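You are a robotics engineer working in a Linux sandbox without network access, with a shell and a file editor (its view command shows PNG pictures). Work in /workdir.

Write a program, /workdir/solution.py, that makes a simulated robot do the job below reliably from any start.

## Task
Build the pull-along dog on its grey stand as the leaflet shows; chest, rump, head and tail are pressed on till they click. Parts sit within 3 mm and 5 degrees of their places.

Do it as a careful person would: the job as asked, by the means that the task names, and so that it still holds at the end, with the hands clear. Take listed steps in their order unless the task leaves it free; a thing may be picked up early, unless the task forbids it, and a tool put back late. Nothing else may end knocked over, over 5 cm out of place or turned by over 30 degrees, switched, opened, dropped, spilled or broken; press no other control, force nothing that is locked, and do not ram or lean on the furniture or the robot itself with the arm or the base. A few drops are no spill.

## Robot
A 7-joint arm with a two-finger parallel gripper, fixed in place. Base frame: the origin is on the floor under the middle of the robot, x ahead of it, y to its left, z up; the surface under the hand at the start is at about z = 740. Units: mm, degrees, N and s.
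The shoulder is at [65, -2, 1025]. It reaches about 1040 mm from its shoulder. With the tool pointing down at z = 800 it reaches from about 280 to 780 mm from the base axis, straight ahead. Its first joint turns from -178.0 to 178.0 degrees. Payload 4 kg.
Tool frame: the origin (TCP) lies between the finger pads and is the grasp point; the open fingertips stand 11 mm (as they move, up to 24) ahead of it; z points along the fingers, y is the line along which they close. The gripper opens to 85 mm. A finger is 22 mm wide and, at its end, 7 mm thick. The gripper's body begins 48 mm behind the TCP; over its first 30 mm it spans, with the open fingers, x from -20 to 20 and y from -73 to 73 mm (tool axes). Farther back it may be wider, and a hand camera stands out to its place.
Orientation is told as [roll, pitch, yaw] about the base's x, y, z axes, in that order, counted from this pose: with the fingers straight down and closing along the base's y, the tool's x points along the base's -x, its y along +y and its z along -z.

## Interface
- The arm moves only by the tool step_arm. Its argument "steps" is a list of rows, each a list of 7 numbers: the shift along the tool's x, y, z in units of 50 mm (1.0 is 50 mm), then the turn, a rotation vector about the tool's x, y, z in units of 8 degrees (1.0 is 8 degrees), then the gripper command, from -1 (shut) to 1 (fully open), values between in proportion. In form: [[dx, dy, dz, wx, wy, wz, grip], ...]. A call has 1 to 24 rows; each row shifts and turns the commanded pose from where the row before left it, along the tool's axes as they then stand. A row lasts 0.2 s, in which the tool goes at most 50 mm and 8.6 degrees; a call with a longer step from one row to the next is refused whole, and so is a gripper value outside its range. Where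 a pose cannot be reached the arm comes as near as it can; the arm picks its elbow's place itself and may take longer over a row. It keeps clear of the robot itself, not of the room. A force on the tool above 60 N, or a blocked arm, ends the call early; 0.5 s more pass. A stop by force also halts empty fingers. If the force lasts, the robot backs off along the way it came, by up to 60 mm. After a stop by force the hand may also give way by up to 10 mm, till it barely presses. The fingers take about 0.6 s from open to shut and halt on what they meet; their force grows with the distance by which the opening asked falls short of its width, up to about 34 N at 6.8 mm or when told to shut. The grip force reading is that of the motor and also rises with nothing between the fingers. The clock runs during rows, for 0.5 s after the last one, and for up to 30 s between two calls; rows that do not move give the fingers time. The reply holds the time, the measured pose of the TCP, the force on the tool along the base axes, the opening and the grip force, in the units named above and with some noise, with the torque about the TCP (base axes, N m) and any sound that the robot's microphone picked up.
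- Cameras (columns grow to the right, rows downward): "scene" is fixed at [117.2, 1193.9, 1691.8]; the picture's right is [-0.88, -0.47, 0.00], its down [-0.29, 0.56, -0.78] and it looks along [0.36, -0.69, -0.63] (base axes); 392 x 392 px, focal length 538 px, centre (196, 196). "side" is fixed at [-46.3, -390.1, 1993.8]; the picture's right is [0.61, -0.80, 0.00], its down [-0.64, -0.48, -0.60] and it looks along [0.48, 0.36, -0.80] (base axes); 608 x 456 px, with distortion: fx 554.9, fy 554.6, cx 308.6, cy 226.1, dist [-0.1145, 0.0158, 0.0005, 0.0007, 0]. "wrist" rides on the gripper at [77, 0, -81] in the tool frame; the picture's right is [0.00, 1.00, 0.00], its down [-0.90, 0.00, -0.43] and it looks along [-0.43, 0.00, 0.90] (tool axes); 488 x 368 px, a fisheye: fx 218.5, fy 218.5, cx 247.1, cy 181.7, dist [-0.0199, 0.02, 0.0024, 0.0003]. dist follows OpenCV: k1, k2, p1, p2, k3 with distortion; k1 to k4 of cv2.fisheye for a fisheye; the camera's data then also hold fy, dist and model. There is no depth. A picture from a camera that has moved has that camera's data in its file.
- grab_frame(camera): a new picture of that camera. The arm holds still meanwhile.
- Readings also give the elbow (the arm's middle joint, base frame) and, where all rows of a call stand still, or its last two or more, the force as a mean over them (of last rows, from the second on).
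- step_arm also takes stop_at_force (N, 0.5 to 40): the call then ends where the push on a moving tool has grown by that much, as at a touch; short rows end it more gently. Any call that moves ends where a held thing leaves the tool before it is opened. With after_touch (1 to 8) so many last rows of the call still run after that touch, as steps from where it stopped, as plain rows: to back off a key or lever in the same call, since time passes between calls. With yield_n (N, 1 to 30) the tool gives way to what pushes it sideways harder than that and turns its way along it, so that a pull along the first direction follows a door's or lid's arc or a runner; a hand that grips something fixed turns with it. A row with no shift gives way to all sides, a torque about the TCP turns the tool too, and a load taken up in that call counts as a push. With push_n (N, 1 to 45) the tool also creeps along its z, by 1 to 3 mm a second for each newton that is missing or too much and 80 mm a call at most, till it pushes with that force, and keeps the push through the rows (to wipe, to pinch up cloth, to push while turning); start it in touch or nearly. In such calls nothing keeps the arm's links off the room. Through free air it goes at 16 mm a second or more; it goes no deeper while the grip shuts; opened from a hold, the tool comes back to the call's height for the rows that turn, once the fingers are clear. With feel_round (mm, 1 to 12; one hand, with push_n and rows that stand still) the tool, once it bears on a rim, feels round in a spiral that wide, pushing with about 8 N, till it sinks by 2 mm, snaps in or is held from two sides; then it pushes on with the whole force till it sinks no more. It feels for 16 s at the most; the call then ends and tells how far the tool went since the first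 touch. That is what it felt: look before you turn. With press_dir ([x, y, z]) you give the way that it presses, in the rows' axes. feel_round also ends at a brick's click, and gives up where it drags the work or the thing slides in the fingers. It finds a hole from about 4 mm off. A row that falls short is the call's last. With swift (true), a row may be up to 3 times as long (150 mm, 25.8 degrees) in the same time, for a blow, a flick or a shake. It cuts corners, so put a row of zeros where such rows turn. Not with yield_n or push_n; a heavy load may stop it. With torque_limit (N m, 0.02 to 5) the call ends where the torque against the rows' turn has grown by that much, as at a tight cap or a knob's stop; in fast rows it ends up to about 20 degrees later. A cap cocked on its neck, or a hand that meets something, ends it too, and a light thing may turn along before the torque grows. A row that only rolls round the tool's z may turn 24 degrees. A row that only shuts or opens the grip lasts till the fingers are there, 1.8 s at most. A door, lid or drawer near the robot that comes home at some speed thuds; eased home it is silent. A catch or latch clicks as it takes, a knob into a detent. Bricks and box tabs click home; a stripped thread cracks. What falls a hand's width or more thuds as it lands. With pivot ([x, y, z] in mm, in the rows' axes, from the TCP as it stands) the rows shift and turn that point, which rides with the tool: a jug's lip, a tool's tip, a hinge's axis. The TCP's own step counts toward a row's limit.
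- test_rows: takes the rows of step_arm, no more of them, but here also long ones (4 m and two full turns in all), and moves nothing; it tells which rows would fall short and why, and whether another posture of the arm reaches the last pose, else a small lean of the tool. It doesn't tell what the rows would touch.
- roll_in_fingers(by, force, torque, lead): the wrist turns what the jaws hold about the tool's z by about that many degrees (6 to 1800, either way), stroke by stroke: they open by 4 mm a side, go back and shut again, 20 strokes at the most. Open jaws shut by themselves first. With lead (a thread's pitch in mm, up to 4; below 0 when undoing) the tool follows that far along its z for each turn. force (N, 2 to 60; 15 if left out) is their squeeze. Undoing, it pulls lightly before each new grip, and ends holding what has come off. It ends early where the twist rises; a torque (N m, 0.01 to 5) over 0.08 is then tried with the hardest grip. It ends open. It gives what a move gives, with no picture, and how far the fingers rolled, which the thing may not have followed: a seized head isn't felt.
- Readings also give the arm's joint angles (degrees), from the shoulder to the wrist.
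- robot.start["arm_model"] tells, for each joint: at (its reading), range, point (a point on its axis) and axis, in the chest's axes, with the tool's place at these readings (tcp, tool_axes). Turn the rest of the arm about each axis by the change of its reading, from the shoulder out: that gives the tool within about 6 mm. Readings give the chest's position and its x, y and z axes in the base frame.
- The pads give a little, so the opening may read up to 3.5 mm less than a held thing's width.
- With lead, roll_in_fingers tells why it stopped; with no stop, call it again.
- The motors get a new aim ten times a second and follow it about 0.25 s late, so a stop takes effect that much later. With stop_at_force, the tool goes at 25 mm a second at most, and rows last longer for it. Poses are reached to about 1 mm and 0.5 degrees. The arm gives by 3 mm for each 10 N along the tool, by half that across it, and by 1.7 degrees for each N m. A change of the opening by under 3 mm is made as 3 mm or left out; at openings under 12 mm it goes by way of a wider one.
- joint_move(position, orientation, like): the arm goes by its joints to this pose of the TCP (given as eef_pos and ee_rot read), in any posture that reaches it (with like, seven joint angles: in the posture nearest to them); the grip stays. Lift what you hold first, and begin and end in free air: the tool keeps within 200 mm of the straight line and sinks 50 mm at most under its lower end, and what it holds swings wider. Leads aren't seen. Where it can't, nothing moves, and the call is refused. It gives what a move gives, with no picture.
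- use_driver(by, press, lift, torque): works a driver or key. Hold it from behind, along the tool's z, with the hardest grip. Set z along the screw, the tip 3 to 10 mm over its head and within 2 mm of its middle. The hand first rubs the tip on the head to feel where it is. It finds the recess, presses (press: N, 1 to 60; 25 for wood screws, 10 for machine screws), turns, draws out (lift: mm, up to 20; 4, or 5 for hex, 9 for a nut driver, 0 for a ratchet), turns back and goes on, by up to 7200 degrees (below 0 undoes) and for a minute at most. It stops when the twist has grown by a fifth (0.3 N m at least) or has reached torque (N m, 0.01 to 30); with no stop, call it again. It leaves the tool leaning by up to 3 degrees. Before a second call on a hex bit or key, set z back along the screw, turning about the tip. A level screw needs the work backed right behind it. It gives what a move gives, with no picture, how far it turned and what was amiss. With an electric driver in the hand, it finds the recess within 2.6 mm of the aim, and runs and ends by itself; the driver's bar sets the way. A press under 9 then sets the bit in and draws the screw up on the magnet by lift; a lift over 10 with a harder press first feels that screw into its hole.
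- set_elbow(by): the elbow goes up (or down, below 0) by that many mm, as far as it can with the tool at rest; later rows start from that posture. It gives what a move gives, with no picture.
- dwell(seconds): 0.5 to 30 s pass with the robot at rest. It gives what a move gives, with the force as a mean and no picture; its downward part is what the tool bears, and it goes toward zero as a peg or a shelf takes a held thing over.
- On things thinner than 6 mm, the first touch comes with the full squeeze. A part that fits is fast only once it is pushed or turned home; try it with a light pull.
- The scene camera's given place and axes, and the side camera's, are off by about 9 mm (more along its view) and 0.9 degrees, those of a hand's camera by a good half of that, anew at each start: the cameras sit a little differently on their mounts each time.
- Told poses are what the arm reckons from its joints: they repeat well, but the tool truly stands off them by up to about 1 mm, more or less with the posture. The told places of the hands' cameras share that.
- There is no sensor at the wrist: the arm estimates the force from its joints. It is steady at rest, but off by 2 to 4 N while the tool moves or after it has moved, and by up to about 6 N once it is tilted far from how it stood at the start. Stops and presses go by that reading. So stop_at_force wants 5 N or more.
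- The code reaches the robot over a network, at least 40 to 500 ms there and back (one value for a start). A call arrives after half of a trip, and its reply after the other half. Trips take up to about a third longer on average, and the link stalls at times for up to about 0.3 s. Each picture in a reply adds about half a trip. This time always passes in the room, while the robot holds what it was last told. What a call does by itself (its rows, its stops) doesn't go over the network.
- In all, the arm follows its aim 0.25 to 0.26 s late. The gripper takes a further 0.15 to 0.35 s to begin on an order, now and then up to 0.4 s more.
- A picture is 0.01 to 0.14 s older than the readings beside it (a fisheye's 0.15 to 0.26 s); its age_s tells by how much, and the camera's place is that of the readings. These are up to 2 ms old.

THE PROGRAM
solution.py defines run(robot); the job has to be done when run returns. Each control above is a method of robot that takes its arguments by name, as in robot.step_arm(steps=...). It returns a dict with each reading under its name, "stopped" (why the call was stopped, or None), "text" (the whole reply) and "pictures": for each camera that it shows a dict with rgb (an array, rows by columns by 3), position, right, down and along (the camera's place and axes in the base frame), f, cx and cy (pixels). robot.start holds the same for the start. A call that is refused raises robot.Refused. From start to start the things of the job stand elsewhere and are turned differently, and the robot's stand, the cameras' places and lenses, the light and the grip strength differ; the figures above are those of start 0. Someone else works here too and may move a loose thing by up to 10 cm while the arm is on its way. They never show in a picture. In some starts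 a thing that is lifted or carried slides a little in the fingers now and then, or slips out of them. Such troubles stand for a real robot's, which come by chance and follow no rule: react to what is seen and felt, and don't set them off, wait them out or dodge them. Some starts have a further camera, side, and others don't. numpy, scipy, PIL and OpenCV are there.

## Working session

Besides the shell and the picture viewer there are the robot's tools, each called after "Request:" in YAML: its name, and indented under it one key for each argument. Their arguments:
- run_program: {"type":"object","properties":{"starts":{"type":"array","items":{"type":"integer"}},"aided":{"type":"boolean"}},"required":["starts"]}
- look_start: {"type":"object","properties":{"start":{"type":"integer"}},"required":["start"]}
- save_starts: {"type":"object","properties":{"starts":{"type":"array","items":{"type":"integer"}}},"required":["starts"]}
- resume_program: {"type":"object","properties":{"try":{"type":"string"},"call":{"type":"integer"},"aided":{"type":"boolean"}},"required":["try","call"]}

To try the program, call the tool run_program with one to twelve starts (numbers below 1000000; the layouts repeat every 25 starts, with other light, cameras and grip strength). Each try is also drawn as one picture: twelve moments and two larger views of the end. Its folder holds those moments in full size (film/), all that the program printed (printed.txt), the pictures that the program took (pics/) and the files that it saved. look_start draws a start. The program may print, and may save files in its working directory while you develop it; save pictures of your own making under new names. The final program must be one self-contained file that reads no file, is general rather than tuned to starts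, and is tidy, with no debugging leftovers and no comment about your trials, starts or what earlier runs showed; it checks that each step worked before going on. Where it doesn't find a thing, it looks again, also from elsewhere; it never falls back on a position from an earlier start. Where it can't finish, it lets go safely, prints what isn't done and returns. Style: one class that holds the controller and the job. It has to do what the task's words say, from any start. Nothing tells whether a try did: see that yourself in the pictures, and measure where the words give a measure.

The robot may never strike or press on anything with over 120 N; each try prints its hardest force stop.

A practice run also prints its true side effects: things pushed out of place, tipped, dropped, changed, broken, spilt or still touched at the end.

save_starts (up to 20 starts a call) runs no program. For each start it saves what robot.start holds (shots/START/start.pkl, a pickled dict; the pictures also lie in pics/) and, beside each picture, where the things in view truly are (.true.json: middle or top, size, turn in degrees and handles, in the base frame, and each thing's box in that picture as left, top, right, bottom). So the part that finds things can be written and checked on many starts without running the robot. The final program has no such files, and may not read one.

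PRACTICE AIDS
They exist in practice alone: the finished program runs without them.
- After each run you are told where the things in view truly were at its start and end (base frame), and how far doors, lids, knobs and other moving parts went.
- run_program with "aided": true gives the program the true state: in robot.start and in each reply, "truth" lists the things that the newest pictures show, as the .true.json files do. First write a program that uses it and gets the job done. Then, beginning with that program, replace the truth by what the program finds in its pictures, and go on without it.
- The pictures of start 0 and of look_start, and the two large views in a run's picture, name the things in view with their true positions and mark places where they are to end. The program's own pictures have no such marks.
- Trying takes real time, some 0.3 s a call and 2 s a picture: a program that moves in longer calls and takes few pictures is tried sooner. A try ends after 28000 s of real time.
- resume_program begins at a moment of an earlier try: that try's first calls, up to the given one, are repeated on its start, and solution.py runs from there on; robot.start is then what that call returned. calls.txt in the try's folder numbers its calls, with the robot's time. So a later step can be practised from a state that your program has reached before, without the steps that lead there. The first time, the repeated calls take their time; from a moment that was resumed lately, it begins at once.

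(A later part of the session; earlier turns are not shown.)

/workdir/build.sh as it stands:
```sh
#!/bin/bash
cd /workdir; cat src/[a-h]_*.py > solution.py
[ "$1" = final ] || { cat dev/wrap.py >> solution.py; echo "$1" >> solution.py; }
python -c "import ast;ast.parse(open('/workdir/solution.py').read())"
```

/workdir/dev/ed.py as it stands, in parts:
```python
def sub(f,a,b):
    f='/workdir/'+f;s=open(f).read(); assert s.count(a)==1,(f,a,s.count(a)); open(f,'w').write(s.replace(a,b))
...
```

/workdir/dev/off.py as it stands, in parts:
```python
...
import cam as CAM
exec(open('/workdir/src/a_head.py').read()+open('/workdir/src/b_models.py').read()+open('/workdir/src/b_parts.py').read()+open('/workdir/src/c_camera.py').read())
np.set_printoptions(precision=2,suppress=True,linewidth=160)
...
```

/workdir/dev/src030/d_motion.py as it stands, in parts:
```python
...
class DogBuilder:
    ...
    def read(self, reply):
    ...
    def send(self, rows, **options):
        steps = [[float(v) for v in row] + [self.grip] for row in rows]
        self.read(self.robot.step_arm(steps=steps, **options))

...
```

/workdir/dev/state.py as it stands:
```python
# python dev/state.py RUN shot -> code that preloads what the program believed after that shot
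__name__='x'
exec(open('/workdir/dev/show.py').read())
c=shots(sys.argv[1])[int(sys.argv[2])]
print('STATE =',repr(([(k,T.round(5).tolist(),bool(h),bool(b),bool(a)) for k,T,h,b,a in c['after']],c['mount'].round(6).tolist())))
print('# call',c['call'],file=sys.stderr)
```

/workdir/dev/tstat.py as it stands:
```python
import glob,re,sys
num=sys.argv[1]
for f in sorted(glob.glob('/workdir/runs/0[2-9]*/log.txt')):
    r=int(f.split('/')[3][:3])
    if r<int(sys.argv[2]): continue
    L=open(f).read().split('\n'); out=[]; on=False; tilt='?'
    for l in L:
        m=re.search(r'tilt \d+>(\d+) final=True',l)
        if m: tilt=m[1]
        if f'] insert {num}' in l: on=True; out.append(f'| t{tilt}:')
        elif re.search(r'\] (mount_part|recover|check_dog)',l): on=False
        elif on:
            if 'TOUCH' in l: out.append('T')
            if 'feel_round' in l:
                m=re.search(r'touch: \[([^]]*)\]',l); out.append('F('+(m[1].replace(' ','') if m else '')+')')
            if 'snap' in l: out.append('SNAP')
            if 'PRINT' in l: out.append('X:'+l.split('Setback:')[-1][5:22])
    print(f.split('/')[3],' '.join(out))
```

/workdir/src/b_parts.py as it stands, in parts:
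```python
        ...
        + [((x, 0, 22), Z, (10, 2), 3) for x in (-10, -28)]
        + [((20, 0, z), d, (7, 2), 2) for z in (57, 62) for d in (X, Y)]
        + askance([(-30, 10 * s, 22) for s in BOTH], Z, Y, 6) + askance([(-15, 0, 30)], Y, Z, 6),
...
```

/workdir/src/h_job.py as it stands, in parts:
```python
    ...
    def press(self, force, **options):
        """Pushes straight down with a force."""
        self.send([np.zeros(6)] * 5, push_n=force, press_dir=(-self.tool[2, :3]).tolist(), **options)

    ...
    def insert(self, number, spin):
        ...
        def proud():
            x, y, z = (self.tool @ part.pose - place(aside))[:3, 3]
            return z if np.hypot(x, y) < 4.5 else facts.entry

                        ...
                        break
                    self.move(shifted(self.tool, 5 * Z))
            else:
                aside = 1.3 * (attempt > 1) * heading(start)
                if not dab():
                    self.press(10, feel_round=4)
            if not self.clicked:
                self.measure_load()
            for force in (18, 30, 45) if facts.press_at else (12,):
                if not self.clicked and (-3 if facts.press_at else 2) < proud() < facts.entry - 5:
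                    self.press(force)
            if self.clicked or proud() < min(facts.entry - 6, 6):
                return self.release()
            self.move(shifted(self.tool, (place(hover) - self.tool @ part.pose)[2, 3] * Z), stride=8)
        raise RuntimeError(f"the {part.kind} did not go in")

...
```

Request:
run_program:
  starts: [193,183,194,199,200,202,207,213,214,215,220,222]

```text
start 193: the program ran to its end; ended at 1019 s after 488 calls; force stops 0; side effects: none; picture: runs/031_start193/film.png
truly, at the start (base frame, mm): toy chassis middle [453.0, 376.0, 755.0], turned 50.0 degrees; pair of toy wheels middle [673.0, 251.0, 762.0], turned -97.0 degrees; pair of toy wheels middle [616.0, 330.0, 762.0], turned -76.0 degrees; toy collar middle [755.0, 548.0, 745.0], turned 156.0 degrees; toy ear middle [726.0, -315.0, 746.0], turned 131.0 degrees; toy ear middle [667.0, 26.0, 746.0], turned -82.0 degrees; toy dog chest middle [546.0, 209.0, 760.0], turned 53.0 degrees; spotted toy rump middle [506.0, -106.0, 762.0], turned 169.0 degrees; toy dog head middle [729.0, 14.0, 761.0], turned -82.0 degrees; toy tail middle [559.0, -340.0, 811.0], turned -77.0 degrees
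truly, at the end (base frame, mm): toy chassis middle [600.0, 104.0, 785.0], turned -90.0 degrees; pair of toy wheels middle [600.0, 156.0, 782.0], turned -89.0 degrees; pair of toy wheels middle [601.0, 36.0, 782.0], turned -89.0 degrees; toy collar middle [600.0, 163.0, 837.0], turned 73.0 degrees; toy ear middle [615.0, 159.0, 870.0], turned 91.0 degrees; toy ear middle [585.0, 159.0, 870.0], turned -89.0 degrees; toy dog chest middle [600.0, 143.0, 823.0], turned -90.0 degrees; spotted toy rump middle [601.0, 47.0, 810.0], turned -89.0 degrees; toy dog head middle [599.0, 184.0, 863.0], turned -89.0 degrees; toy tail middle [601.0, 29.0, 853.0], turned 122.0 degrees; peg block middle [548.0, -291.0, 765.0], turned -77.0 degrees; pull-along dog leaflet middle [908.0, 128.0, 873.0], turned -88.0 degrees
Setback: the rump slipped out of the fingers
The dog is built.

start 183: the program ran to its end; ended at 865 s after 454 calls; force stops 0; side effects: none; picture: runs/031_start183/film.png
truly, at the start (base frame, mm): toy chassis middle [491.0, 215.0, 755.0], turned -49.0 degrees; pair of toy wheels middle [721.0, 206.0, 762.0], turned -108.0 degrees; pair of toy wheels middle [667.0, 361.0, 762.0], turned -104.0 degrees; toy collar middle [557.0, 354.0, 745.0], turned -24.0 degrees; toy ear middle [548.0, 18.0, 746.0], turned 141.0 degrees; toy ear middle [622.0, -413.0, 746.0], turned 133.0 degrees; toy dog chest middle [394.0, -292.0, 760.0], turned -131.0 degrees; spotted toy rump middle [409.0, -132.0, 762.0], turned 78.0 degrees; toy dog head middle [636.0, -100.0, 761.0], turned -84.0 degrees; toy tail middle [641.0, -295.0, 811.0], turned -68.0 degrees; peg block middle [623.0, -248.0, 765.0], turned -68.0 degrees
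truly, at the end (base frame, mm): toy chassis middle [650.0, 54.0, 785.0], turned -90.0 degrees; pair of toy wheels middle [650.0, 105.0, 782.0], turned -90.0 degrees; pair of toy wheels middle [651.0, -15.0, 782.0], turned -90.0 degrees; toy collar middle [651.0, 113.0, 837.0], turned -135.0 degrees; toy ear middle [635.0, 109.0, 870.0], turned -91.0 degrees; toy ear middle [666.0, 109.0, 870.0], turned 91.0 degrees; toy dog chest middle [650.0, 93.0, 823.0], turned -90.0 degrees; spotted toy rump middle [650.0, -3.0, 810.0], turned -90.0 degrees; toy dog head middle [650.0, 134.0, 863.0], turned -90.0 degrees; toy tail middle [650.0, -21.0, 853.0], turned 118.0 degrees; peg block middle [623.0, -248.0, 765.0], turned -68.0 degrees
Setback: the collar shifted too far in the fingers
The dog is built.

start 194: the program ran to its end; ended at 1224 s after 713 calls; force stops 0; side effects: none; picture: runs/031_start194/film.png
truly, at the start (base frame, mm): toy chassis middle [454.0, -102.0, 755.0], turned 72.0 degrees; pair of toy wheels middle [701.0, -111.0, 762.0], turned -63.0 degrees; pair of toy wheels middle [718.0, 95.0, 762.0], turned -59.0 degrees; toy collar middle [636.0, 225.0, 745.0], turned 47.0 degrees; toy ear middle [626.0, -506.0, 746.0], turned -71.0 degrees; toy ear middle [584.0, -263.0, 768.0], turned -82.0 degrees; toy dog chest middle [525.0, -473.0, 760.0], turned 173.0 degrees; spotted toy rump middle [480.0, -330.0, 762.0], turned -39.0 degrees; toy dog head middle [728.0, -259.0, 761.0], turned -36.0 degrees; toy tail middle [759.0, -506.0, 811.0], turned -93.0 degrees
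truly, at the end (base frame, mm): toy chassis middle [600.0, -196.0, 785.0], turned -90.0 degrees; pair of toy wheels middle [601.0, -145.0, 782.0], turned -90.0 degrees; pair of toy wheels middle [600.0, -265.0, 782.0], turned -90.0 degrees; toy collar middle [601.0, -137.0, 837.0], turned 3.0 degrees; toy ear middle [585.0, -141.0, 870.0], turned -91.0 degrees; toy ear middle [616.0, -140.0, 870.0], turned 90.0 degrees; toy dog chest middle [601.0, -157.0, 823.0], turned -90.0 degrees; spotted toy rump middle [600.0, -253.0, 810.0], turned -90.0 degrees; toy dog head middle [601.0, -116.0, 863.0], turned -89.0 degrees; toy tail middle [600.0, -271.0, 853.0], turned -149.0 degrees
Setback: the chest slipped out of the fingers
Setback: the ear slipped out of the fingers
Setback: the ear slipped out of the fingers
Setback: the ear slipped out of the fingers
The dog is built.

start 199: the program ran to its end; ended at 1154 s after 654 calls; force stops 0; side effects: none; picture: runs/031_start199/film.png
truly, at the start (base frame, mm): toy chassis middle [426.0, 216.0, 755.0], turned 38.0 degrees; pair of toy wheels middle [671.0, 329.0, 762.0], turned -120.0 degrees; pair of toy wheels middle [785.0, 402.0, 762.0], turned -102.0 degrees; toy collar middle [707.0, 592.0, 745.0], turned 94.0 degrees; toy ear middle [765.0, -46.0, 746.0], turned 33.0 degrees; toy ear middle [750.0, 88.0, 746.0], turned -162.0 degrees; toy dog chest middle [608.0, -107.0, 760.0], turned -122.0 degrees; spotted toy rump middle [443.0, 62.0, 762.0], turned 156.0 degrees; toy dog head middle [740.0, 199.0, 761.0], turned -35.0 degrees; toy tail middle [764.0, -234.0, 811.0], turned -74.0 degrees; peg block middle [751.0, -186.0, 765.0], turned -74.0 degrees; pull-along dog leaflet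 middle [909.0, 63.0, 873.0], turned -91.0 degrees
truly, at the end (base frame, mm): toy chassis middle [601.0, 154.0, 785.0], turned -90.0 degrees; pair of toy wheels middle [601.0, 205.0, 782.0], turned -91.0 degrees; pair of toy wheels middle [600.0, 85.0, 782.0], turned -91.0 degrees; toy collar middle [602.0, 213.0, 837.0], turned -15.0 degrees; toy ear middle [616.0, 210.0, 870.0], turned 90.0 degrees; toy ear middle [585.0, 210.0, 870.0], turned -91.0 degrees; toy dog chest middle [601.0, 193.0, 823.0], turned -90.0 degrees; spotted toy rump middle [600.0, 97.0, 810.0], turned -90.0 degrees; toy dog head middle [601.0, 234.0, 863.0], turned -91.0 degrees; toy tail middle [600.0, 79.0, 853.0], turned 54.0 degrees
Setback: the chest slipped out of the fingers
Setback: the chest slipped out of the fingers
Setback: the chest slipped out of the fingers
The dog is built.

start 200: the program ran to its end; ended at 1297 s after 667 calls; force stops 0; side effects: none; picture: runs/031_start200/film.png
truly, at the start (base frame, mm): toy chassis middle [478.0, 386.0, 755.0], turned -175.0 degrees; pair of toy wheels middle [653.0, 370.0, 762.0], turned -91.0 degrees; pair of toy wheels middle [559.0, 518.0, 762.0], turned -81.0 degrees; toy collar middle [809.0, 605.0, 745.0], turned 159.0 degrees; toy ear middle [497.0, 95.0, 746.0], turned -30.0 degrees; toy ear middle [674.0, -8.0, 746.0], turned -39.0 degrees; toy dog chest middle [683.0, 278.0, 760.0], turned 13.0 degrees; spotted toy rump middle [531.0, -125.0, 762.0], turned -64.0 degrees; toy dog head middle [777.0, -83.0, 761.0], turned -108.0 degrees; toy tail middle [647.0, -266.0, 811.0], turned -98.0 degrees
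truly, at the end (base frame, mm): toy chassis middle [600.0, 204.0, 785.0], turned -90.0 degrees; pair of toy wheels middle [601.0, 255.0, 782.0], turned -90.0 degrees; pair of toy wheels middle [600.0, 136.0, 782.0], turned -90.0 degrees; toy collar middle [601.0, 263.0, 837.0], turned 71.0 degrees; toy ear middle [585.0, 259.0, 870.0], turned -90.0 degrees; toy ear middle [616.0, 259.0, 870.0], turned 91.0 degrees; toy dog chest middle [600.0, 243.0, 823.0], turned -90.0 degrees; spotted toy rump middle [600.0, 147.0, 810.0], turned -90.0 degrees; toy dog head middle [600.0, 284.0, 863.0], turned -90.0 degrees; toy tail middle [601.0, 129.0, 853.0], turned -87.0 degrees
Setback: the ear slipped out of the fingers
Setback: the ear slipped out of the fingers
The dog is built.

start 202: the program ran to its end; ended at 959 s after 507 calls; force stops 0; side effects: none; picture: runs/031_start202/film.png
truly, at the start (base frame, mm): toy chassis middle [491.0, 364.0, 755.0], turned -138.0 degrees; pair of toy wheels middle [710.0, 198.0, 762.0], turned -74.0 degrees; pair of toy wheels middle [683.0, 379.0, 762.0], turned -114.0 degrees; toy collar middle [487.0, 546.0, 745.0], turned 9.0 degrees; toy ear middle [558.0, -363.0, 746.0], turned 14.0 degrees; toy ear middle [586.0, -52.0, 746.0], turned -125.0 degrees; toy dog chest middle [744.0, -63.0, 760.0], turned -106.0 degrees; spotted toy rump middle [418.0, -108.0, 762.0], turned -88.0 degrees; toy dog head middle [656.0, 11.0, 761.0], turned 57.0 degrees; toy tail middle [656.0, -219.0, 811.0], turned -72.0 degrees; peg block middle [640.0, -172.0, 765.0], turned -72.0 degrees
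truly, at the end (base frame, mm): toy chassis middle [600.0, 104.0, 785.0], turned -90.0 degrees; pair of toy wheels middle [601.0, 155.0, 782.0], turned -89.0 degrees; pair of toy wheels middle [601.0, 35.0, 782.0], turned -90.0 degrees; toy collar middle [600.0, 162.0, 837.0], turned 15.0 degrees; toy ear middle [616.0, 160.0, 870.0], turned 91.0 degrees; toy ear middle [585.0, 160.0, 870.0], turned -90.0 degrees; toy dog chest middle [600.0, 143.0, 823.0], turned -90.0 degrees; spotted toy rump middle [601.0, 47.0, 810.0], turned -89.0 degrees; toy dog head middle [600.0, 184.0, 863.0], turned -89.0 degrees; toy tail middle [601.0, 29.0, 853.0], turned 117.0 degrees; peg block middle [640.0, -172.0, 765.0], turned -72.0 degrees; pull-along dog leaflet middle [912.0, 2.0, 873.0], turned -93.0 degrees
Setback: the collar slipped out of the fingers
The dog is built.

start 207: the program ran to its end; ended at 1206 s after 654 calls; force stops 0; side effects: none; picture: runs/031_start207/film.png
truly, at the start (base frame, mm): toy chassis middle [412.0, 169.0, 755.0], turned -123.0 degrees; pair of toy wheels middle [552.0, 298.0, 762.0], turned -78.0 degrees; pair of toy wheels middle [671.0, 349.0, 762.0], turned -105.0 degrees; toy collar middle [484.0, 445.0, 745.0], turned -157.0 degrees; toy ear middle [753.0, -110.0, 746.0], turned 58.0 degrees; toy ear middle [678.0, -15.0, 746.0], turned 35.0 degrees; toy dog chest middle [500.0, -52.0, 760.0], turned -70.0 degrees; spotted toy rump middle [484.0, -261.0, 762.0], turned -141.0 degrees; toy dog head middle [874.0, -308.0, 761.0], turned 85.0 degrees; toy tail middle [704.0, -279.0, 811.0], turned -66.0 degrees; peg block middle [684.0, -233.0, 765.0], turned -66.0 degrees
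truly, at the end (base frame, mm): toy chassis middle [600.0, 104.0, 785.0], turned -90.0 degrees; pair of toy wheels middle [601.0, 155.0, 782.0], turned -90.0 degrees; pair of toy wheels middle [600.0, 35.0, 782.0], turned -91.0 degrees; toy collar middle [601.0, 163.0, 837.0], turned 83.0 degrees; toy ear middle [617.0, 159.0, 870.0], turned 89.0 degrees; toy ear middle [586.0, 159.0, 870.0], turned -90.0 degrees; toy dog chest middle [601.0, 143.0, 823.0], turned -91.0 degrees; spotted toy rump middle [600.0, 47.0, 810.0], turned -90.0 degrees; toy dog head middle [601.0, 184.0, 863.0], turned -90.0 degrees; toy tail middle [600.0, 29.0, 853.0], turned 120.0 degrees; peg block middle [684.0, -233.0, 765.0], turned -66.0 degrees; pull-along dog leaflet middle [863.0, 193.0, 873.0], turned -88.0 degrees
Setback: the hand met something on its way to the chest
Setback: the chest slipped out of the fingers
Setback: the ear slipped out of the fingers
The dog is built.

start 213: the program ran to its end; ended at 738 s after 424 calls; force stops 0; side effects: none; picture: runs/031_start213/film.png
truly, at the start (base frame, mm): toy chassis middle [401.0, 219.0, 755.0], turned 173.0 degrees; pair of toy wheels middle [599.0, 319.0, 762.0], turned -114.0 degrees; pair of toy wheels middle [556.0, 436.0, 762.0], turned -60.0 degrees; toy collar middle [415.0, 289.0, 745.0], turned 7.0 degrees; toy ear middle [506.0, -286.0, 746.0], turned 136.0 degrees; toy ear middle [475.0, -126.0, 746.0], turned -113.0 degrees; toy dog chest middle [498.0, 91.0, 760.0], turned 121.0 degrees; spotted toy rump middle [377.0, -227.0, 762.0], turned -179.0 degrees; toy dog head middle [651.0, -14.0, 761.0], turned -59.0 degrees; toy tail middle [793.0, -249.0, 811.0], turned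 -84.0 degrees
truly, at the end (base frame, mm): toy chassis middle [600.0, 154.0, 785.0], turned -90.0 degrees; pair of toy wheels middle [600.0, 205.0, 782.0], turned -90.0 degrees; pair of toy wheels middle [601.0, 85.0, 782.0], turned -90.0 degrees; toy collar middle [600.0, 213.0, 837.0], turned -142.0 degrees; toy ear middle [615.0, 208.0, 871.0], turned 89.0 degrees; toy ear middle [584.0, 209.0, 871.0], turned -89.0 degrees; toy dog chest middle [600.0, 193.0, 823.0], turned -89.0 degrees; spotted toy rump middle [601.0, 97.0, 810.0], turned -90.0 degrees; toy dog head middle [600.0, 234.0, 865.0], turned -91.0 degrees; toy tail middle [601.0, 79.0, 853.0], turned 65.0 degrees; pull-along dog leaflet middle [866.0, 164.0, 873.0], turned -104.0 degrees
The dog is built.

start 214: the program ran to its end; ended at 824 s after 473 calls; force stops 0; side effects: none; picture: runs/031_start214/film.png
truly, at the start (base frame, mm): toy chassis middle [438.0, 150.0, 755.0], turned 89.0 degrees; pair of toy wheels middle [722.0, 222.0, 762.0], turned -92.0 degrees; pair of toy wheels middle [567.0, 189.0, 762.0], turned -80.0 degrees; toy collar middle [743.0, 320.0, 745.0], turned -130.0 degrees; toy ear middle [740.0, -262.0, 746.0], turned 174.0 degrees; toy ear middle [553.0, 8.0, 747.0], turned 154.0 degrees; toy dog chest middle [768.0, -453.0, 760.0], turned 82.0 degrees; spotted toy rump middle [447.0, -219.0, 762.0], turned -169.0 degrees; toy dog head middle [581.0, -135.0, 761.0], turned 168.0 degrees; toy tail middle [570.0, -425.0, 811.0], turned -99.0 degrees
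truly, at the end (base frame, mm): toy chassis middle [600.0, 54.0, 785.0], turned -90.0 degrees; pair of toy wheels middle [601.0, -15.0, 782.0], turned -91.0 degrees; pair of toy wheels middle [602.0, 105.0, 782.0], turned -91.0 degrees; toy collar middle [601.0, 112.0, 837.0], turned -59.0 degrees; toy ear middle [616.0, 109.0, 870.0], turned 90.0 degrees; toy ear middle [585.0, 109.0, 870.0], turned -90.0 degrees; toy dog chest middle [601.0, 93.0, 823.0], turned -91.0 degrees; spotted toy rump middle [600.0, -3.0, 810.0], turned -90.0 degrees; toy dog head middle [601.0, 133.0, 863.0], turned -91.0 degrees; toy tail middle [600.0, -21.0, 853.0], turned 117.0 degrees; pull-along dog leaflet middle [894.0, 39.0, 873.0], turned -89.0 degrees
Setback: the fingers did not close rightly on the chest
The dog is built.

start 215: the program ran to its end; ended at 786 s after 459 calls; force stops 0; side effects: none; picture: runs/031_start215/film.png
truly, at the start (base frame, mm): toy chassis middle [552.0, 455.0, 755.0], turned 91.0 degrees; pair of toy wheels middle [711.0, 158.0, 762.0], turned -98.0 degrees; pair of toy wheels middle [642.0, 245.0, 762.0], turned -119.0 degrees; toy collar middle [542.0, 242.0, 745.0], turned -105.0 degrees; toy ear middle [681.0, 23.0, 767.0], turned 27.0 degrees; toy ear middle [756.0, -156.0, 746.0], turned -23.0 degrees; toy dog chest middle [394.0, -226.0, 760.0], turned -146.0 degrees; spotted toy rump middle [699.0, -387.0, 762.0], turned 107.0 degrees; toy dog head middle [626.0, -163.0, 761.0], turned -6.0 degrees; toy tail middle [790.0, -367.0, 811.0], turned -84.0 degrees
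truly, at the end (base frame, mm): toy chassis middle [650.0, 54.0, 785.0], turned -90.0 degrees; pair of toy wheels middle [651.0, -14.0, 782.0], turned -90.0 degrees; pair of toy wheels middle [651.0, 105.0, 782.0], turned -90.0 degrees; toy collar middle [651.0, 113.0, 837.0], turned 166.0 degrees; toy ear middle [666.0, 109.0, 870.0], turned 91.0 degrees; toy ear middle [635.0, 109.0, 870.0], turned -90.0 degrees; toy dog chest middle [651.0, 93.0, 823.0], turned -90.0 degrees; spotted toy rump middle [650.0, -3.0, 810.0], turned -90.0 degrees; toy dog head middle [651.0, 134.0, 863.0], turned -90.0 degrees; toy tail middle [650.0, -21.0, 853.0], turned 4.0 degrees
The dog is built.

start 220: the program ran to its end; ended at 790 s after 472 calls; force stops 0; side effects: none; picture: runs/031_start220/film.png
truly, at the start (base frame, mm): toy chassis middle [426.0, 272.0, 755.0], turned 133.0 degrees; pair of toy wheels middle [672.0, 195.0, 762.0], turned -104.0 degrees; pair of toy wheels middle [574.0, 364.0, 762.0], turned -57.0 degrees; toy collar middle [735.0, 98.0, 745.0], turned 31.0 degrees; toy ear middle [730.0, -440.0, 746.0], turned -154.0 degrees; toy ear middle [674.0, -60.0, 746.0], turned 162.0 degrees; toy dog chest middle [731.0, -209.0, 760.0], turned -116.0 degrees; spotted toy rump middle [601.0, -132.0, 762.0], turned -6.0 degrees; toy dog head middle [489.0, 24.0, 761.0], turned 17.0 degrees; toy tail middle [569.0, -389.0, 811.0], turned -103.0 degrees
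truly, at the end (base frame, mm): toy chassis middle [600.0, 54.0, 785.0], turned -90.0 degrees; pair of toy wheels middle [601.0, 105.0, 782.0], turned -90.0 degrees; pair of toy wheels middle [599.0, -14.0, 782.0], turned -90.0 degrees; toy collar middle [601.0, 113.0, 837.0], turned -25.0 degrees; toy ear middle [616.0, 110.0, 870.0], turned 89.0 degrees; toy ear middle [586.0, 109.0, 870.0], turned -89.0 degrees; toy dog chest middle [601.0, 93.0, 823.0], turned -91.0 degrees; spotted toy rump middle [600.0, -3.0, 810.0], turned -90.0 degrees; toy dog head middle [601.0, 134.0, 863.0], turned -90.0 degrees; toy tail middle [600.0, -21.0, 853.0], turned 174.0 degrees; peg block middle [580.0, -340.0, 765.0], turned -103.0 degrees; pull-along dog leaflet middle [920.0, -17.0, 873.0], turned -91.0 degrees
Setback: the tail slipped out of the fingers
The dog is built.

start 222: the program ran to its end; ended at 766 s after 425 calls; force stops 0; side effects: none; picture: runs/031_start222/film.png
truly, at the start (base frame, mm): toy chassis middle [485.0, 108.0, 755.0], turned -155.0 degrees; pair of toy wheels middle [801.0, 107.0, 762.0], turned -93.0 degrees; pair of toy wheels middle [817.0, 207.0, 762.0], turned -99.0 degrees; toy collar middle [698.0, 284.0, 745.0], turned -159.0 degrees; toy ear middle [583.0, -370.0, 746.0], turned 141.0 degrees; toy ear middle [708.0, -130.0, 746.0], turned -95.0 degrees; toy dog chest middle [748.0, -11.0, 760.0], turned -141.0 degrees; spotted toy rump middle [633.0, -256.0, 762.0], turned -21.0 degrees; toy dog head middle [527.0, -69.0, 761.0], turned -9.0 degrees; toy tail middle [700.0, -425.0, 811.0], turned -124.0 degrees
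truly, at the end (base frame, mm): toy chassis middle [650.0, -46.0, 785.0], turned -90.0 degrees; pair of toy wheels middle [651.0, 5.0, 782.0], turned -91.0 degrees; pair of toy wheels middle [648.0, -115.0, 782.0], turned -91.0 degrees; toy collar middle [650.0, 13.0, 837.0], turned 40.0 degrees; toy ear middle [666.0, 8.0, 870.0], turned 90.0 degrees; toy ear middle [635.0, 9.0, 870.0], turned -91.0 degrees; toy dog chest middle [650.0, -7.0, 823.0], turned -90.0 degrees; spotted toy rump middle [650.0, -103.0, 810.0], turned -90.0 degrees; toy dog head middle [651.0, 33.0, 863.0], turned -90.0 degrees; toy tail middle [650.0, -121.0, 853.0], turned -176.0 degrees
The dog is built.
```

```bash
cd /workdir && awk '/insert 6/{p=1} /insert 7/{p=0} p' runs/031_start213/log.txt | grep -v shot | sed -e 's/step_arm//' -e 's/gf=[0-9.]*//' | cut -c1-240 | head -20; grep -E "heard" runs/031_start213/log.txt | sed -e 's/{.*}//' | cut -c1-140; echo; n=$(grep -n "met something" runs/031_start207/log.txt | head -1 | cut -d: -f1); sed -n "$((n-14)),$((n+16))p" runs/031_start207/log.txt | sed -e 's/ q \[.*//' | cut -c1-170; python dev/tstat.py 9 31
```

```text
[297 506s] insert 6 T[0 0 0]
[302 514s]    held [0.3 0.2 0.6] [ 0.   0.6 -0.1] 0.75
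[305 517s]    held [-0.1  0.1  0.3] [ 0.1 -0.   0. ] 0.75
[306 520s]     11 {'stop_at_force': 7} p=[600.0, 213.5, 888.2] F=[0.6, 0.1, -0.3] gap=39.9  stopped in row 8: TOUCH
[306 520s]    proud [ 0.3 -0.4 13.7]
[307 534s]     5 {'push_n': 10, 'press_dir': [0.01, 0.01, 1.0], 'feel_round': 4} p=[603.1, 214.4, 876.7] F=[-3.8, -0.4, -0.3] gap=39.9  the tool went since the first touch: [2.9, 0.3, -3.9] | heard: snap | stopped in row 5: it sank and bear
[307 534s]    proud [2.8 0.2 2.2]
[310 538s] mount_part
[310 538s]   plan ear@[ 474.6 -126.7  745.7] e=0.83 w17 tip[ 0 -4  6] tilt 32>30 final=True 
[316 562s]     22 {} p=[553.4, -67.2, 1042.4] F=[1.4, -0.6, -2.0] gap=85.2  out of reach, approached as far as the arm can: row 8 (row 8: joint 6 at its end (1 is at the shoulder); short by 5.0 mm and 3.0 degrees)
[319 565s]   reidentify [v] ear@[ 474.3 -125.2  745.7] e=0.98 -> ear@[ 474.3 -125.2  745.7] e=0.98 0.3s
[319 565s] take ear@[ 474.3 -125.2  745.7] e=0.98 T[ 0  8 27] 17.40
[323 572s]     3 {} p=[507.0, -138.7, 767.7] F=[1.8, -1.7, -1.5] gap=18.0  
[326 575s]    held [ 0.2 -0.1 -0. ] [3.6 0.4 1.7] 0.82
[226 396s]     step_arm5  p=[600.3, 202.6, 829.7] F=[-4.9, -2.1, 17.7] gap=39.9 gf=32.6 heard: snap
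[254 442s]     step_arm5  p=[599.7, 96.2, 830.2] F=[0.0, 1.8, 1.0] gap=39.9 gf=32.5 the tool went since the first touch: [-0.9, -3.0, -12.3]
[307 534s]     step_arm5  p=[603.1, 214.4, 876.7] F=[-3.8, -0.4, -0.3] gap=39.9 gf=32.9 the tool went since the first touch: [2.9, 0.3, -3.9
[405 707s]     step_arm5  p=[604.7, 77.9, 893.2] F=[-0.7, -2.2, 17.8] gap=17.7 gf=32.8 heard: snap

[111 196s]    held [ 0.  -0.5  0.1] [ 0.2 -0.9 -0.1] 0.69
[114 200s]    shot 23
[114 200s]    held [ 0.   0.3 -0.2] [ 0.  -0.  -0.1] 0.58
[117 203s]    shot 24
[117 203s]    held [ 0.2 -0.1  0. ] [-0.1 -0.  -0.2] 0.51
[117 203s]    proud [-0.3 -0.3  1.1]
[122 210s]    shot 25
[122 210s]    seat wheels 1.5
[122 210s] mount_part
[122 210s]   plan chest@[500.  -53.  759.3] e=0.53 w14 tip[20  7 57] tilt 0>0 final=False 
[127 221s]    shot 26
[127 221s]   reidentify [v] chest@[501.4 -52.5 758.7] e=0.72 -> chest@[501.4 -52.5 758.7] e=0.72 0.6s
[127 221s] take chest@[501.4 -52.5 758.7] e=0.72 T[ 20 -17  57] 13.80
[130 226s]     step_arm4 {'stop_at_force': 10} p=[475.6, -40.9, 803.4] F=[0.8, 0.4, 4.8] gap=28.8 gf=0.2 stopped in row 3: TOUCH
[130 226s] PRINT Setback: the hand met something on its way to the chest
[130 226s] recover
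[133 230s] mount_part
[133 230s] check_dog
[138 237s]    shot 27
[142 244s]    shot 28
[146 252s]    shot 29
[146 252s]    seat wheels 1.4
[146 252s]    seat wheels 1.3
[146 252s]   plan chest@[501.4 -52.5 758.7] e=0.72 w14 tip[20  7 57] tilt 1>0 final=False 
[151 264s]    shot 30
[151 264s]   reidentify [v v] chest@[501.3 -52.6 758.3] e=0.49 -> chest@[501.3 -52.6 758.3] e=0.49 0.6s
[151 264s] inspect chest@[501.3 -52.6 758.3] e=0.49
[156 273s]    shot 31
[160 280s]    shot 32
[164 287s]    shot 33
[164 287s]   reidentify [v v v] chest@[502.3 -56.3 758.2] e=0.69 -> chest@[502.3 -56.3 758.2] e=0.69 7.1s
031_start183 | t0: T SNAP
031_start193 | t0: T T SNAP
031_start194 | t30: T SNAP
031_start199 | t15: T T T SNAP
031_start200 | t0: SNAP
031_start202 | t0: SNAP
031_start207 | t15: SNAP
031_start213 | t15: T T T T SNAP
031_start214 | t0: T T SNAP
031_start215 | t30: SNAP
031_start220 | t0: X:tail slipped out  | t75: SNAP
031_start222 | t15: T T T T SNAP
```

```bash
cd /workdir && python dev/show.py 031_start207 26:chest:240 30:chest:240 32:chest:240; ./build.sh "def JOB(b):
    b.grip = -1.0; b.press(18); b.press(30); b.release()"
```

```text
(no output)
```

Request:
resume_program:
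  try: "runs/031_start213"
  call: 307

```text
start 213: the program ran to its end; ended at 543 s after 5 calls; force stops 0; side effects: none; picture: runs/032_start213/film.png
truly, at the start (base frame, mm): toy chassis middle [401.0, 219.0, 755.0], turned 173.0 degrees; pair of toy wheels middle [599.0, 319.0, 762.0], turned -114.0 degrees; pair of toy wheels middle [556.0, 436.0, 762.0], turned -60.0 degrees; toy collar middle [415.0, 289.0, 745.0], turned 7.0 degrees; toy ear middle [506.0, -286.0, 746.0], turned 136.0 degrees; toy ear middle [475.0, -126.0, 746.0], turned -113.0 degrees; toy dog chest middle [498.0, 91.0, 760.0], turned 121.0 degrees; spotted toy rump middle [377.0, -227.0, 762.0], turned -179.0 degrees; toy dog head middle [651.0, -14.0, 761.0], turned -59.0 degrees; toy tail middle [793.0, -249.0, 811.0], turned -84.0 degrees
truly, at the end (base frame, mm): toy chassis middle [600.0, 154.0, 785.0], turned -90.0 degrees; pair of toy wheels middle [600.0, 205.0, 782.0], turned -90.0 degrees; pair of toy wheels middle [600.0, 85.0, 782.0], turned -91.0 degrees; toy collar middle [601.0, 213.0, 837.0], turned -142.0 degrees; toy ear middle [506.0, -286.0, 746.0], turned 136.0 degrees; toy ear middle [475.0, -126.0, 746.0], turned -113.0 degrees; toy dog chest middle [600.0, 193.0, 823.0], turned -90.0 degrees; spotted toy rump middle [600.0, 97.0, 810.0], turned -90.0 degrees; toy dog head middle [601.0, 234.0, 863.0], turned -91.0 degrees; toy tail middle [793.0, -249.0, 811.0], turned -84.0 degrees; pull-along dog leaflet middle [866.0, 164.0, 873.0], turned -104.0 degrees
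```

View /workdir/dev/m.png

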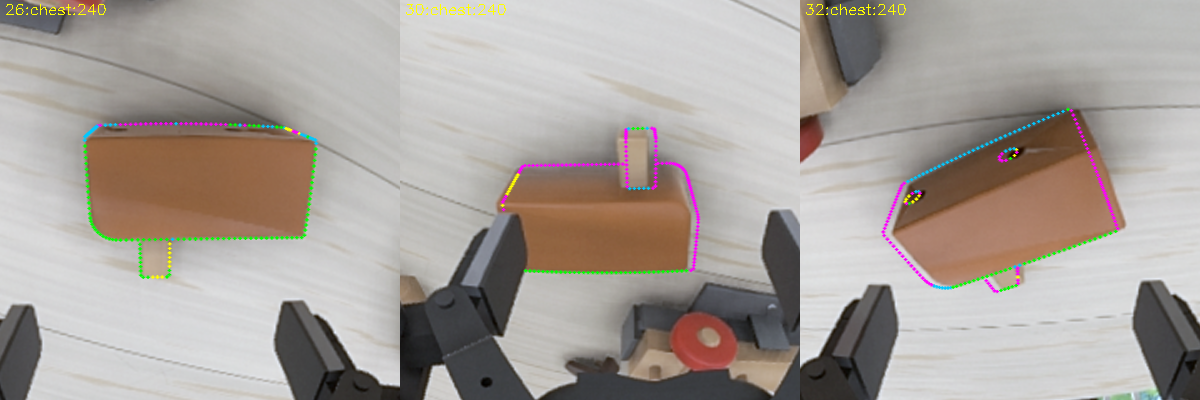

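```bash
cd /workdir && grep -n '"chest":' -A3 src/b_models.py | cut -c1-160; python - <<'E'
exec(open('/workdir/dev/ed.py').read())
H,B='src/h_job.py','src/b_parts.py'
sub(B,'for z in (57, 62) for d','for z in (59, 62) for d')
sub(H,'''            for force in (18, 30, 45) if facts.press_at else (12,):
''','''            elif proud() > 0.8:  # a catch may take just before the part is home
                self.press(18)
            for force in (18, 30, 45) if facts.press_at else (12,):
''')
E
./build.sh; sed -n '/def insert/,/did not go in/p' src/h_job.py; timeout 500 python dev/tchain.py 3 | cut -c1-200
```

```text
76:        "chest": [solid(ORANGE, body_block(1, 11)), solid(WOOD, box((13.2, 27), (-6.9, 6.9), (44, 70)))]
77-        + [spot((x, 0, 0), -Z, 4.3) for x in (35, -15)],
78-        "rump": [solid(ORANGE, body_block(-1, 20)), spot((-18, 0, 44), Z, 4.25)]
79-        + [spot((x, 0, 0), -Z, 4.3) for x in (31, -35)]
    def insert(self, number, spin):
        """Lines the held part up over its place, feels for the opening and pushes the part in."""
        part, facts = self.load, PARTS[self.load.kind]
        hover, swerve = (facts.entry + 6) * Z, self.goal_of(number)[:3, :3] @ facts.swerve

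        def place(by=(0, 0, 0)):
            return shifted(self.goal_of(number) @ spin, by)

        def proud():
            x, y, z = (self.tool @ part.pose - place(aside))[:3, 3]
            return z if np.hypot(x, y) < 4.5 else facts.entry

        def dab():
            self.follow([place(aside + by) @ inverse(part.pose) for by in (hover, -1.5 * Z)], 2.5, stop_at_force=7)
            return proud() < facts.entry - 5

        self.travel(place(hover + swerve + 22 * Z) @ inverse(part.pose))
        for attempt in range(3):
            self.line_up(place, hover + swerve)
            start = self.chance.uniform(0, 360)
            if facts.creeps:
                for aside in [(0.8 + attempt / 5) * np.sqrt(i) * heading(start + 137.5 * i) for i in range(9)]:
                    if dab():
                        break
                    self.move(shifted(self.tool, 5 * Z))
            else:
                aside = 1.3 * (attempt > 1) * heading(start)
                if not dab():
                    self.press(10, feel_round=4)
            if not self.clicked:
                self.measure_load()
            elif proud() > 0.8:  # a catch may take just before the part is home
                self.press(18)
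            for force in (18, 30, 45) if facts.press_at else (12,):
                if not self.clicked and (-3 if facts.press_at else 2) < proud() < facts.entry - 5:
                    self.press(force)
            if self.clicked or proud() < min(facts.entry - 6, 6):
                return self.release()
            self.move(shifted(self.tool, (place(hover) - self.tool @ part.pose)[2, 3] * Z), stride=8)
        raise RuntimeError(f"the {part.kind} did not go in")
chest [0. 0. 1.] | 40:0>0 | 40:15>15 | 40:15>15
chest [0. 1. 0.] | 14:45>45z+ 40:0>0 | 44:15>15y+ 14:45>45z+ 40:0>0 | 44:15>15y+ 14:60>30
chest [-0. -1. -0.] | 14:45>45z+ 40:0>0 | 44:15>15y- 14:45>45z+ 40:0>0 | 14:45>45z+ 40:0>0
chest [1. 0. 0.] | 14:0>0x+ 40:45>45z+ 40:0>0 | 40:30>60z+ 40:0>0 | 40:30>30x+ 40:45>45z+ 40:0>0
chest [-1. -0. -0.] | 40:45>45z+ 40:0>0 | 40:15>15x- 40:60>30 | 40:60>30
chest [ 0.4  0.  -0.9] | 40:7>60x+ 40:45>45z+ 40:0>0 | 40:22>45x+ 40:45>45z+ 40:0>0 | 40:53>60x- 40:60>30
chest [-0.9  0.  -0.5] | 44:31>0x- 40:60>30 | 40:29>60x- 40:60>30 | 40:61>60z+ 40:0>0
```

```bash
cd /workdir && python - <<'E'
exec(open('/workdir/dev/ed.py').read())
H='src/h_job.py'
sub(H,'''            return proud() < facts.entry - 5
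''','''            return self.clicked or proud() < facts.entry - 5
''')
E
grep -E "PRINT|plan|shot (2[4-9]|3[0-2]) |reidentify" runs/022_start140/log.txt | sed -e 's/ q \[.*//' | cut -c1-140 | head -26
```

```text
[34 60s]   plan wheels@[711.5 157.7 761.7] e=0.74 w70 tip[  0   0 -12] tilt 0>0 final=True ASIDE
[41 78s]   reidentify [v] wheels@[711.6 157.  761.9] e=0.69 -> wheels@[711.6 157.  761.9] e=0.69 0.5s
[56 101s]   plan chassis@[551.7 454.1 754.6] e=0.78 w40 tip[29  0  3] tilt 0>0 final=True 
[62 116s]   reidentify [v] chassis@[551.5 454.6 754.8] e=0.90 -> chassis@[551.5 454.6 754.8] e=0.90 0.8s
[116 188s]    shot 24
[116 188s]   plan ear@[695.   10.6 746.1] e=0.70 NONE ASIDE
[121 208s]    shot 25
[125 215s]    shot 26
[129 222s]    shot 27
[129 222s]   reidentify [v v v] ear@[695.1  11.4 746.6] e=0.33 -> ear@[695.2  10.9 750. ] e=0.62 5.0s
[129 222s]   plan ear@[695.2  10.9 750. ] e=0.62 NONE ASIDE
[129 222s] PRINT Setback: there is no grasp for the ear
[137 244s]    shot 28
[141 251s]    shot 29
[145 258s]    shot 30
[145 258s]   plan ear@[695.2  10.9 750. ] e=0.62 NONE ASIDE
[150 271s]    shot 31
[154 278s]    shot 32
[158 285s]   reidentify [v v v] ear@[695.1  10.9 749.8] e=0.69 -> ear@[695.1  10.8 749.8] e=0.69 4.9s
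[158 285s]   plan ear@[695.1  10.8 749.8] e=0.69 NONE ASIDE
[158 285s] PRINT Setback: there is no grasp for the ear
[174 320s]   plan ear@[695.1  10.8 749.8] e=0.69 NONE ASIDE
[187 347s]   reidentify [v v v] ear@[695.4  11.  749.8] e=0.73 -> ear@[695.4  11.  749.8] e=0.73 4.9s
[187 347s]   plan ear@[695.4  11.  749.8] e=0.73 NONE ASIDE
[187 347s] PRINT Setback: there is no grasp for the ear
[203 382s]   plan ear@[695.4  11.  749.8] e=0.73 NONE ASIDE
```

```bash
cd /workdir && ./build.sh "$(python dev/state.py 022_start140 27)"
```

```text
# call 129
```

Request:
resume_program:
  try: "runs/022_start140"
  call: 129

```text
start 140: the program ran to its end; ended at 995 s after 435 calls; force stops 0; side effects: none; picture: runs/033_start140/film.png
truly, at the start (base frame, mm): toy chassis middle [552.0, 455.0, 755.0], turned 91.0 degrees; pair of toy wheels middle [711.0, 158.0, 762.0], turned -98.0 degrees; pair of toy wheels middle [642.0, 245.0, 762.0], turned -119.0 degrees; toy collar middle [542.0, 242.0, 745.0], turned -105.0 degrees; toy ear middle [681.0, 23.0, 767.0], turned 27.0 degrees; toy ear middle [756.0, -156.0, 746.0], turned -23.0 degrees; toy dog chest middle [394.0, -226.0, 760.0], turned -146.0 degrees; spotted toy rump middle [699.0, -387.0, 762.0], turned 107.0 degrees; toy dog head middle [626.0, -163.0, 761.0], turned -6.0 degrees; toy tail middle [790.0, -367.0, 811.0], turned -84.0 degrees
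truly, at the end (base frame, mm): toy chassis middle [650.0, 54.0, 785.0], turned -90.0 degrees; pair of toy wheels middle [651.0, -15.0, 782.0], turned -90.0 degrees; pair of toy wheels middle [650.0, 105.0, 782.0], turned -90.0 degrees; toy collar middle [650.0, 113.0, 837.0], turned 121.0 degrees; toy ear middle [666.0, 109.0, 870.0], turned 91.0 degrees; toy ear middle [635.0, 109.0, 870.0], turned -90.0 degrees; toy dog chest middle [651.0, 93.0, 823.0], turned -90.0 degrees; spotted toy rump middle [650.0, -3.0, 810.0], turned -90.0 degrees; toy dog head middle [650.0, 133.0, 863.0], turned -90.0 degrees; toy tail middle [650.0, -21.0, 853.0], turned 4.0 degrees
The dog is built.
```

```bash
cd /workdir && grep -v shot runs/033_start140/log.txt | head -18 | sed -e 's/step_arm//' | cut -c1-160; ./build.sh "DROP = {'chassis', 'wheels', 'chest', 'rump', 'collar', 'head'}"
```

```text
[0 0s] mount_part
[0 0s]   plan ear@[695.2  10.9 750. ] e=0.70 NONE ASIDE
[0 0s] inspect ear@[695.2  10.9 750. ] e=0.70
[13 250s]   reidentify [v v v] ear@[695.1  11.  749.8] e=0.65 -> ear@[695.1  11.  749.8] e=0.65 5.2s
[13 250s]   plan ear@[695.1  11.  749.8] e=0.65 NONE ASIDE
[13 250s] sweep ear@[695.1  11.  749.8] e=0.65
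[14 272s]     3 {} p=[677.2, -43.1, 864.4] F=[0.5, -0.7, -0.8] gap=0.0 gf=17.5 
[21 292s] inspect ear@[695.3 -69.9 749.8] e=0.65
[38 327s]   reidentify [v v v] ear@[695.4 -64.3 746.7] e=0.65 -> ear@[708.3 -61.6 750.8] e=0.88 6.1s
[38 327s]   plan ear@[708.3 -61.6 750.8] e=0.88 w17 tip[0 3 4] tilt 8>8 final=True ASIDE
[44 345s]   reidentify [v v v v] ear@[708.3 -61.6 750.8] e=0.89 -> ear@[708.3 -61.6 750.8] e=0.89 0.9s
[44 345s] take ear@[708.3 -61.6 750.8] e=0.89 T[  0 -21   1] 17.40
[48 352s]     3 {} p=[694.6, -69.2, 776.2] F=[0.9, 0.8, 0.9] gap=18.1 gf=24.0 
[51 355s]    held [-0.4  0.3 -0.1] [-0.2  1.4 -0. ] 0.73
[51 355s] put_down T[ 559 -296  756] T[ 559 -296  756]
[56 367s]    held [ 0.4 -0.9 -0.1] [ 0.9 -0.2 -0.4] 0.82
[60 374s]   plan wheels@[642.  244.6 762. ] e=0.70 w70 tip[  0   0 -12] tilt 0>0 final=True 
[68 392s]   reidentify [v] wheels@[642.2 245.1 762.2] e=0.73 -> wheels@[642.2 245.1 762.2] e=0.73 0.4s
```

```bash
cd /workdir && cat build.sh && wc -l src/*.py && grep -n "def persist" -A32 src/h_job.py && ls runs | tail -15
```

```text
#!/bin/bash
cd /workdir; cat src/[a-h]_*.py > solution.py
[ "$1" = final ] || { cat dev/wrap.py >> solution.py; echo "$1" >> solution.py; }
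python -c "import ast;ast.parse(open('/workdir/solution.py').read())"
   84 src/a_head.py
  202 src/b_models.py
  192 src/b_parts.py
   61 src/c_camera.py
  172 src/d_motion.py
  167 src/e_vision.py
  260 src/f_find.py
  163 src/g_plan.py
  345 src/h_job.py
 1646 total
317:    def persist(self, action):
318-        """Tries something till it works, a few times at most. Tells whether it did."""
319-        for self.setbacks in range(14):
320-            try:
321-                if self.setbacks:
322-                    self.recover()
323-                action()
324-                return True
325-            except (RuntimeError, self.robot.Refused) as trouble:
326-                print(f"Setback: {trouble}")
327-        return False
328-
329-    def build(self):
330-        """Does the whole job, draws the hand clear and tells what is not done."""
331-        going = self.persist(self.get_bearings)
332-        for _ in range(2 * len(STEPS)):
333-            if going and self.steps_left():
334-                going = self.persist(self.mount_part) and (self.steps_left() or self.persist(self.check_dog))
335-        if not going and not self.persist(self.recover):
336-            self.persist(self.let_go)
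337-        self.persist(self.straighten)
338-        left = [STEPS[number][0] for number in self.steps_left()]
339-        left += [f"the click of the {item.kind}" for item in self.items
340-                 if item.step is not None and PARTS[item.kind].press_at and not item.clicked]
341-        print(f"Not done: {', '.join(left)}." if left else "The dog is built.")
342-
343-
344-def run(robot):
345-    DogBuilder(robot).build()
030_start198
031_start183
031_start193
031_start194
031_start199
031_start200
031_start202
031_start207
031_start213
031_start214
031_start215
031_start220
031_start222
032_start213
033_start140
```

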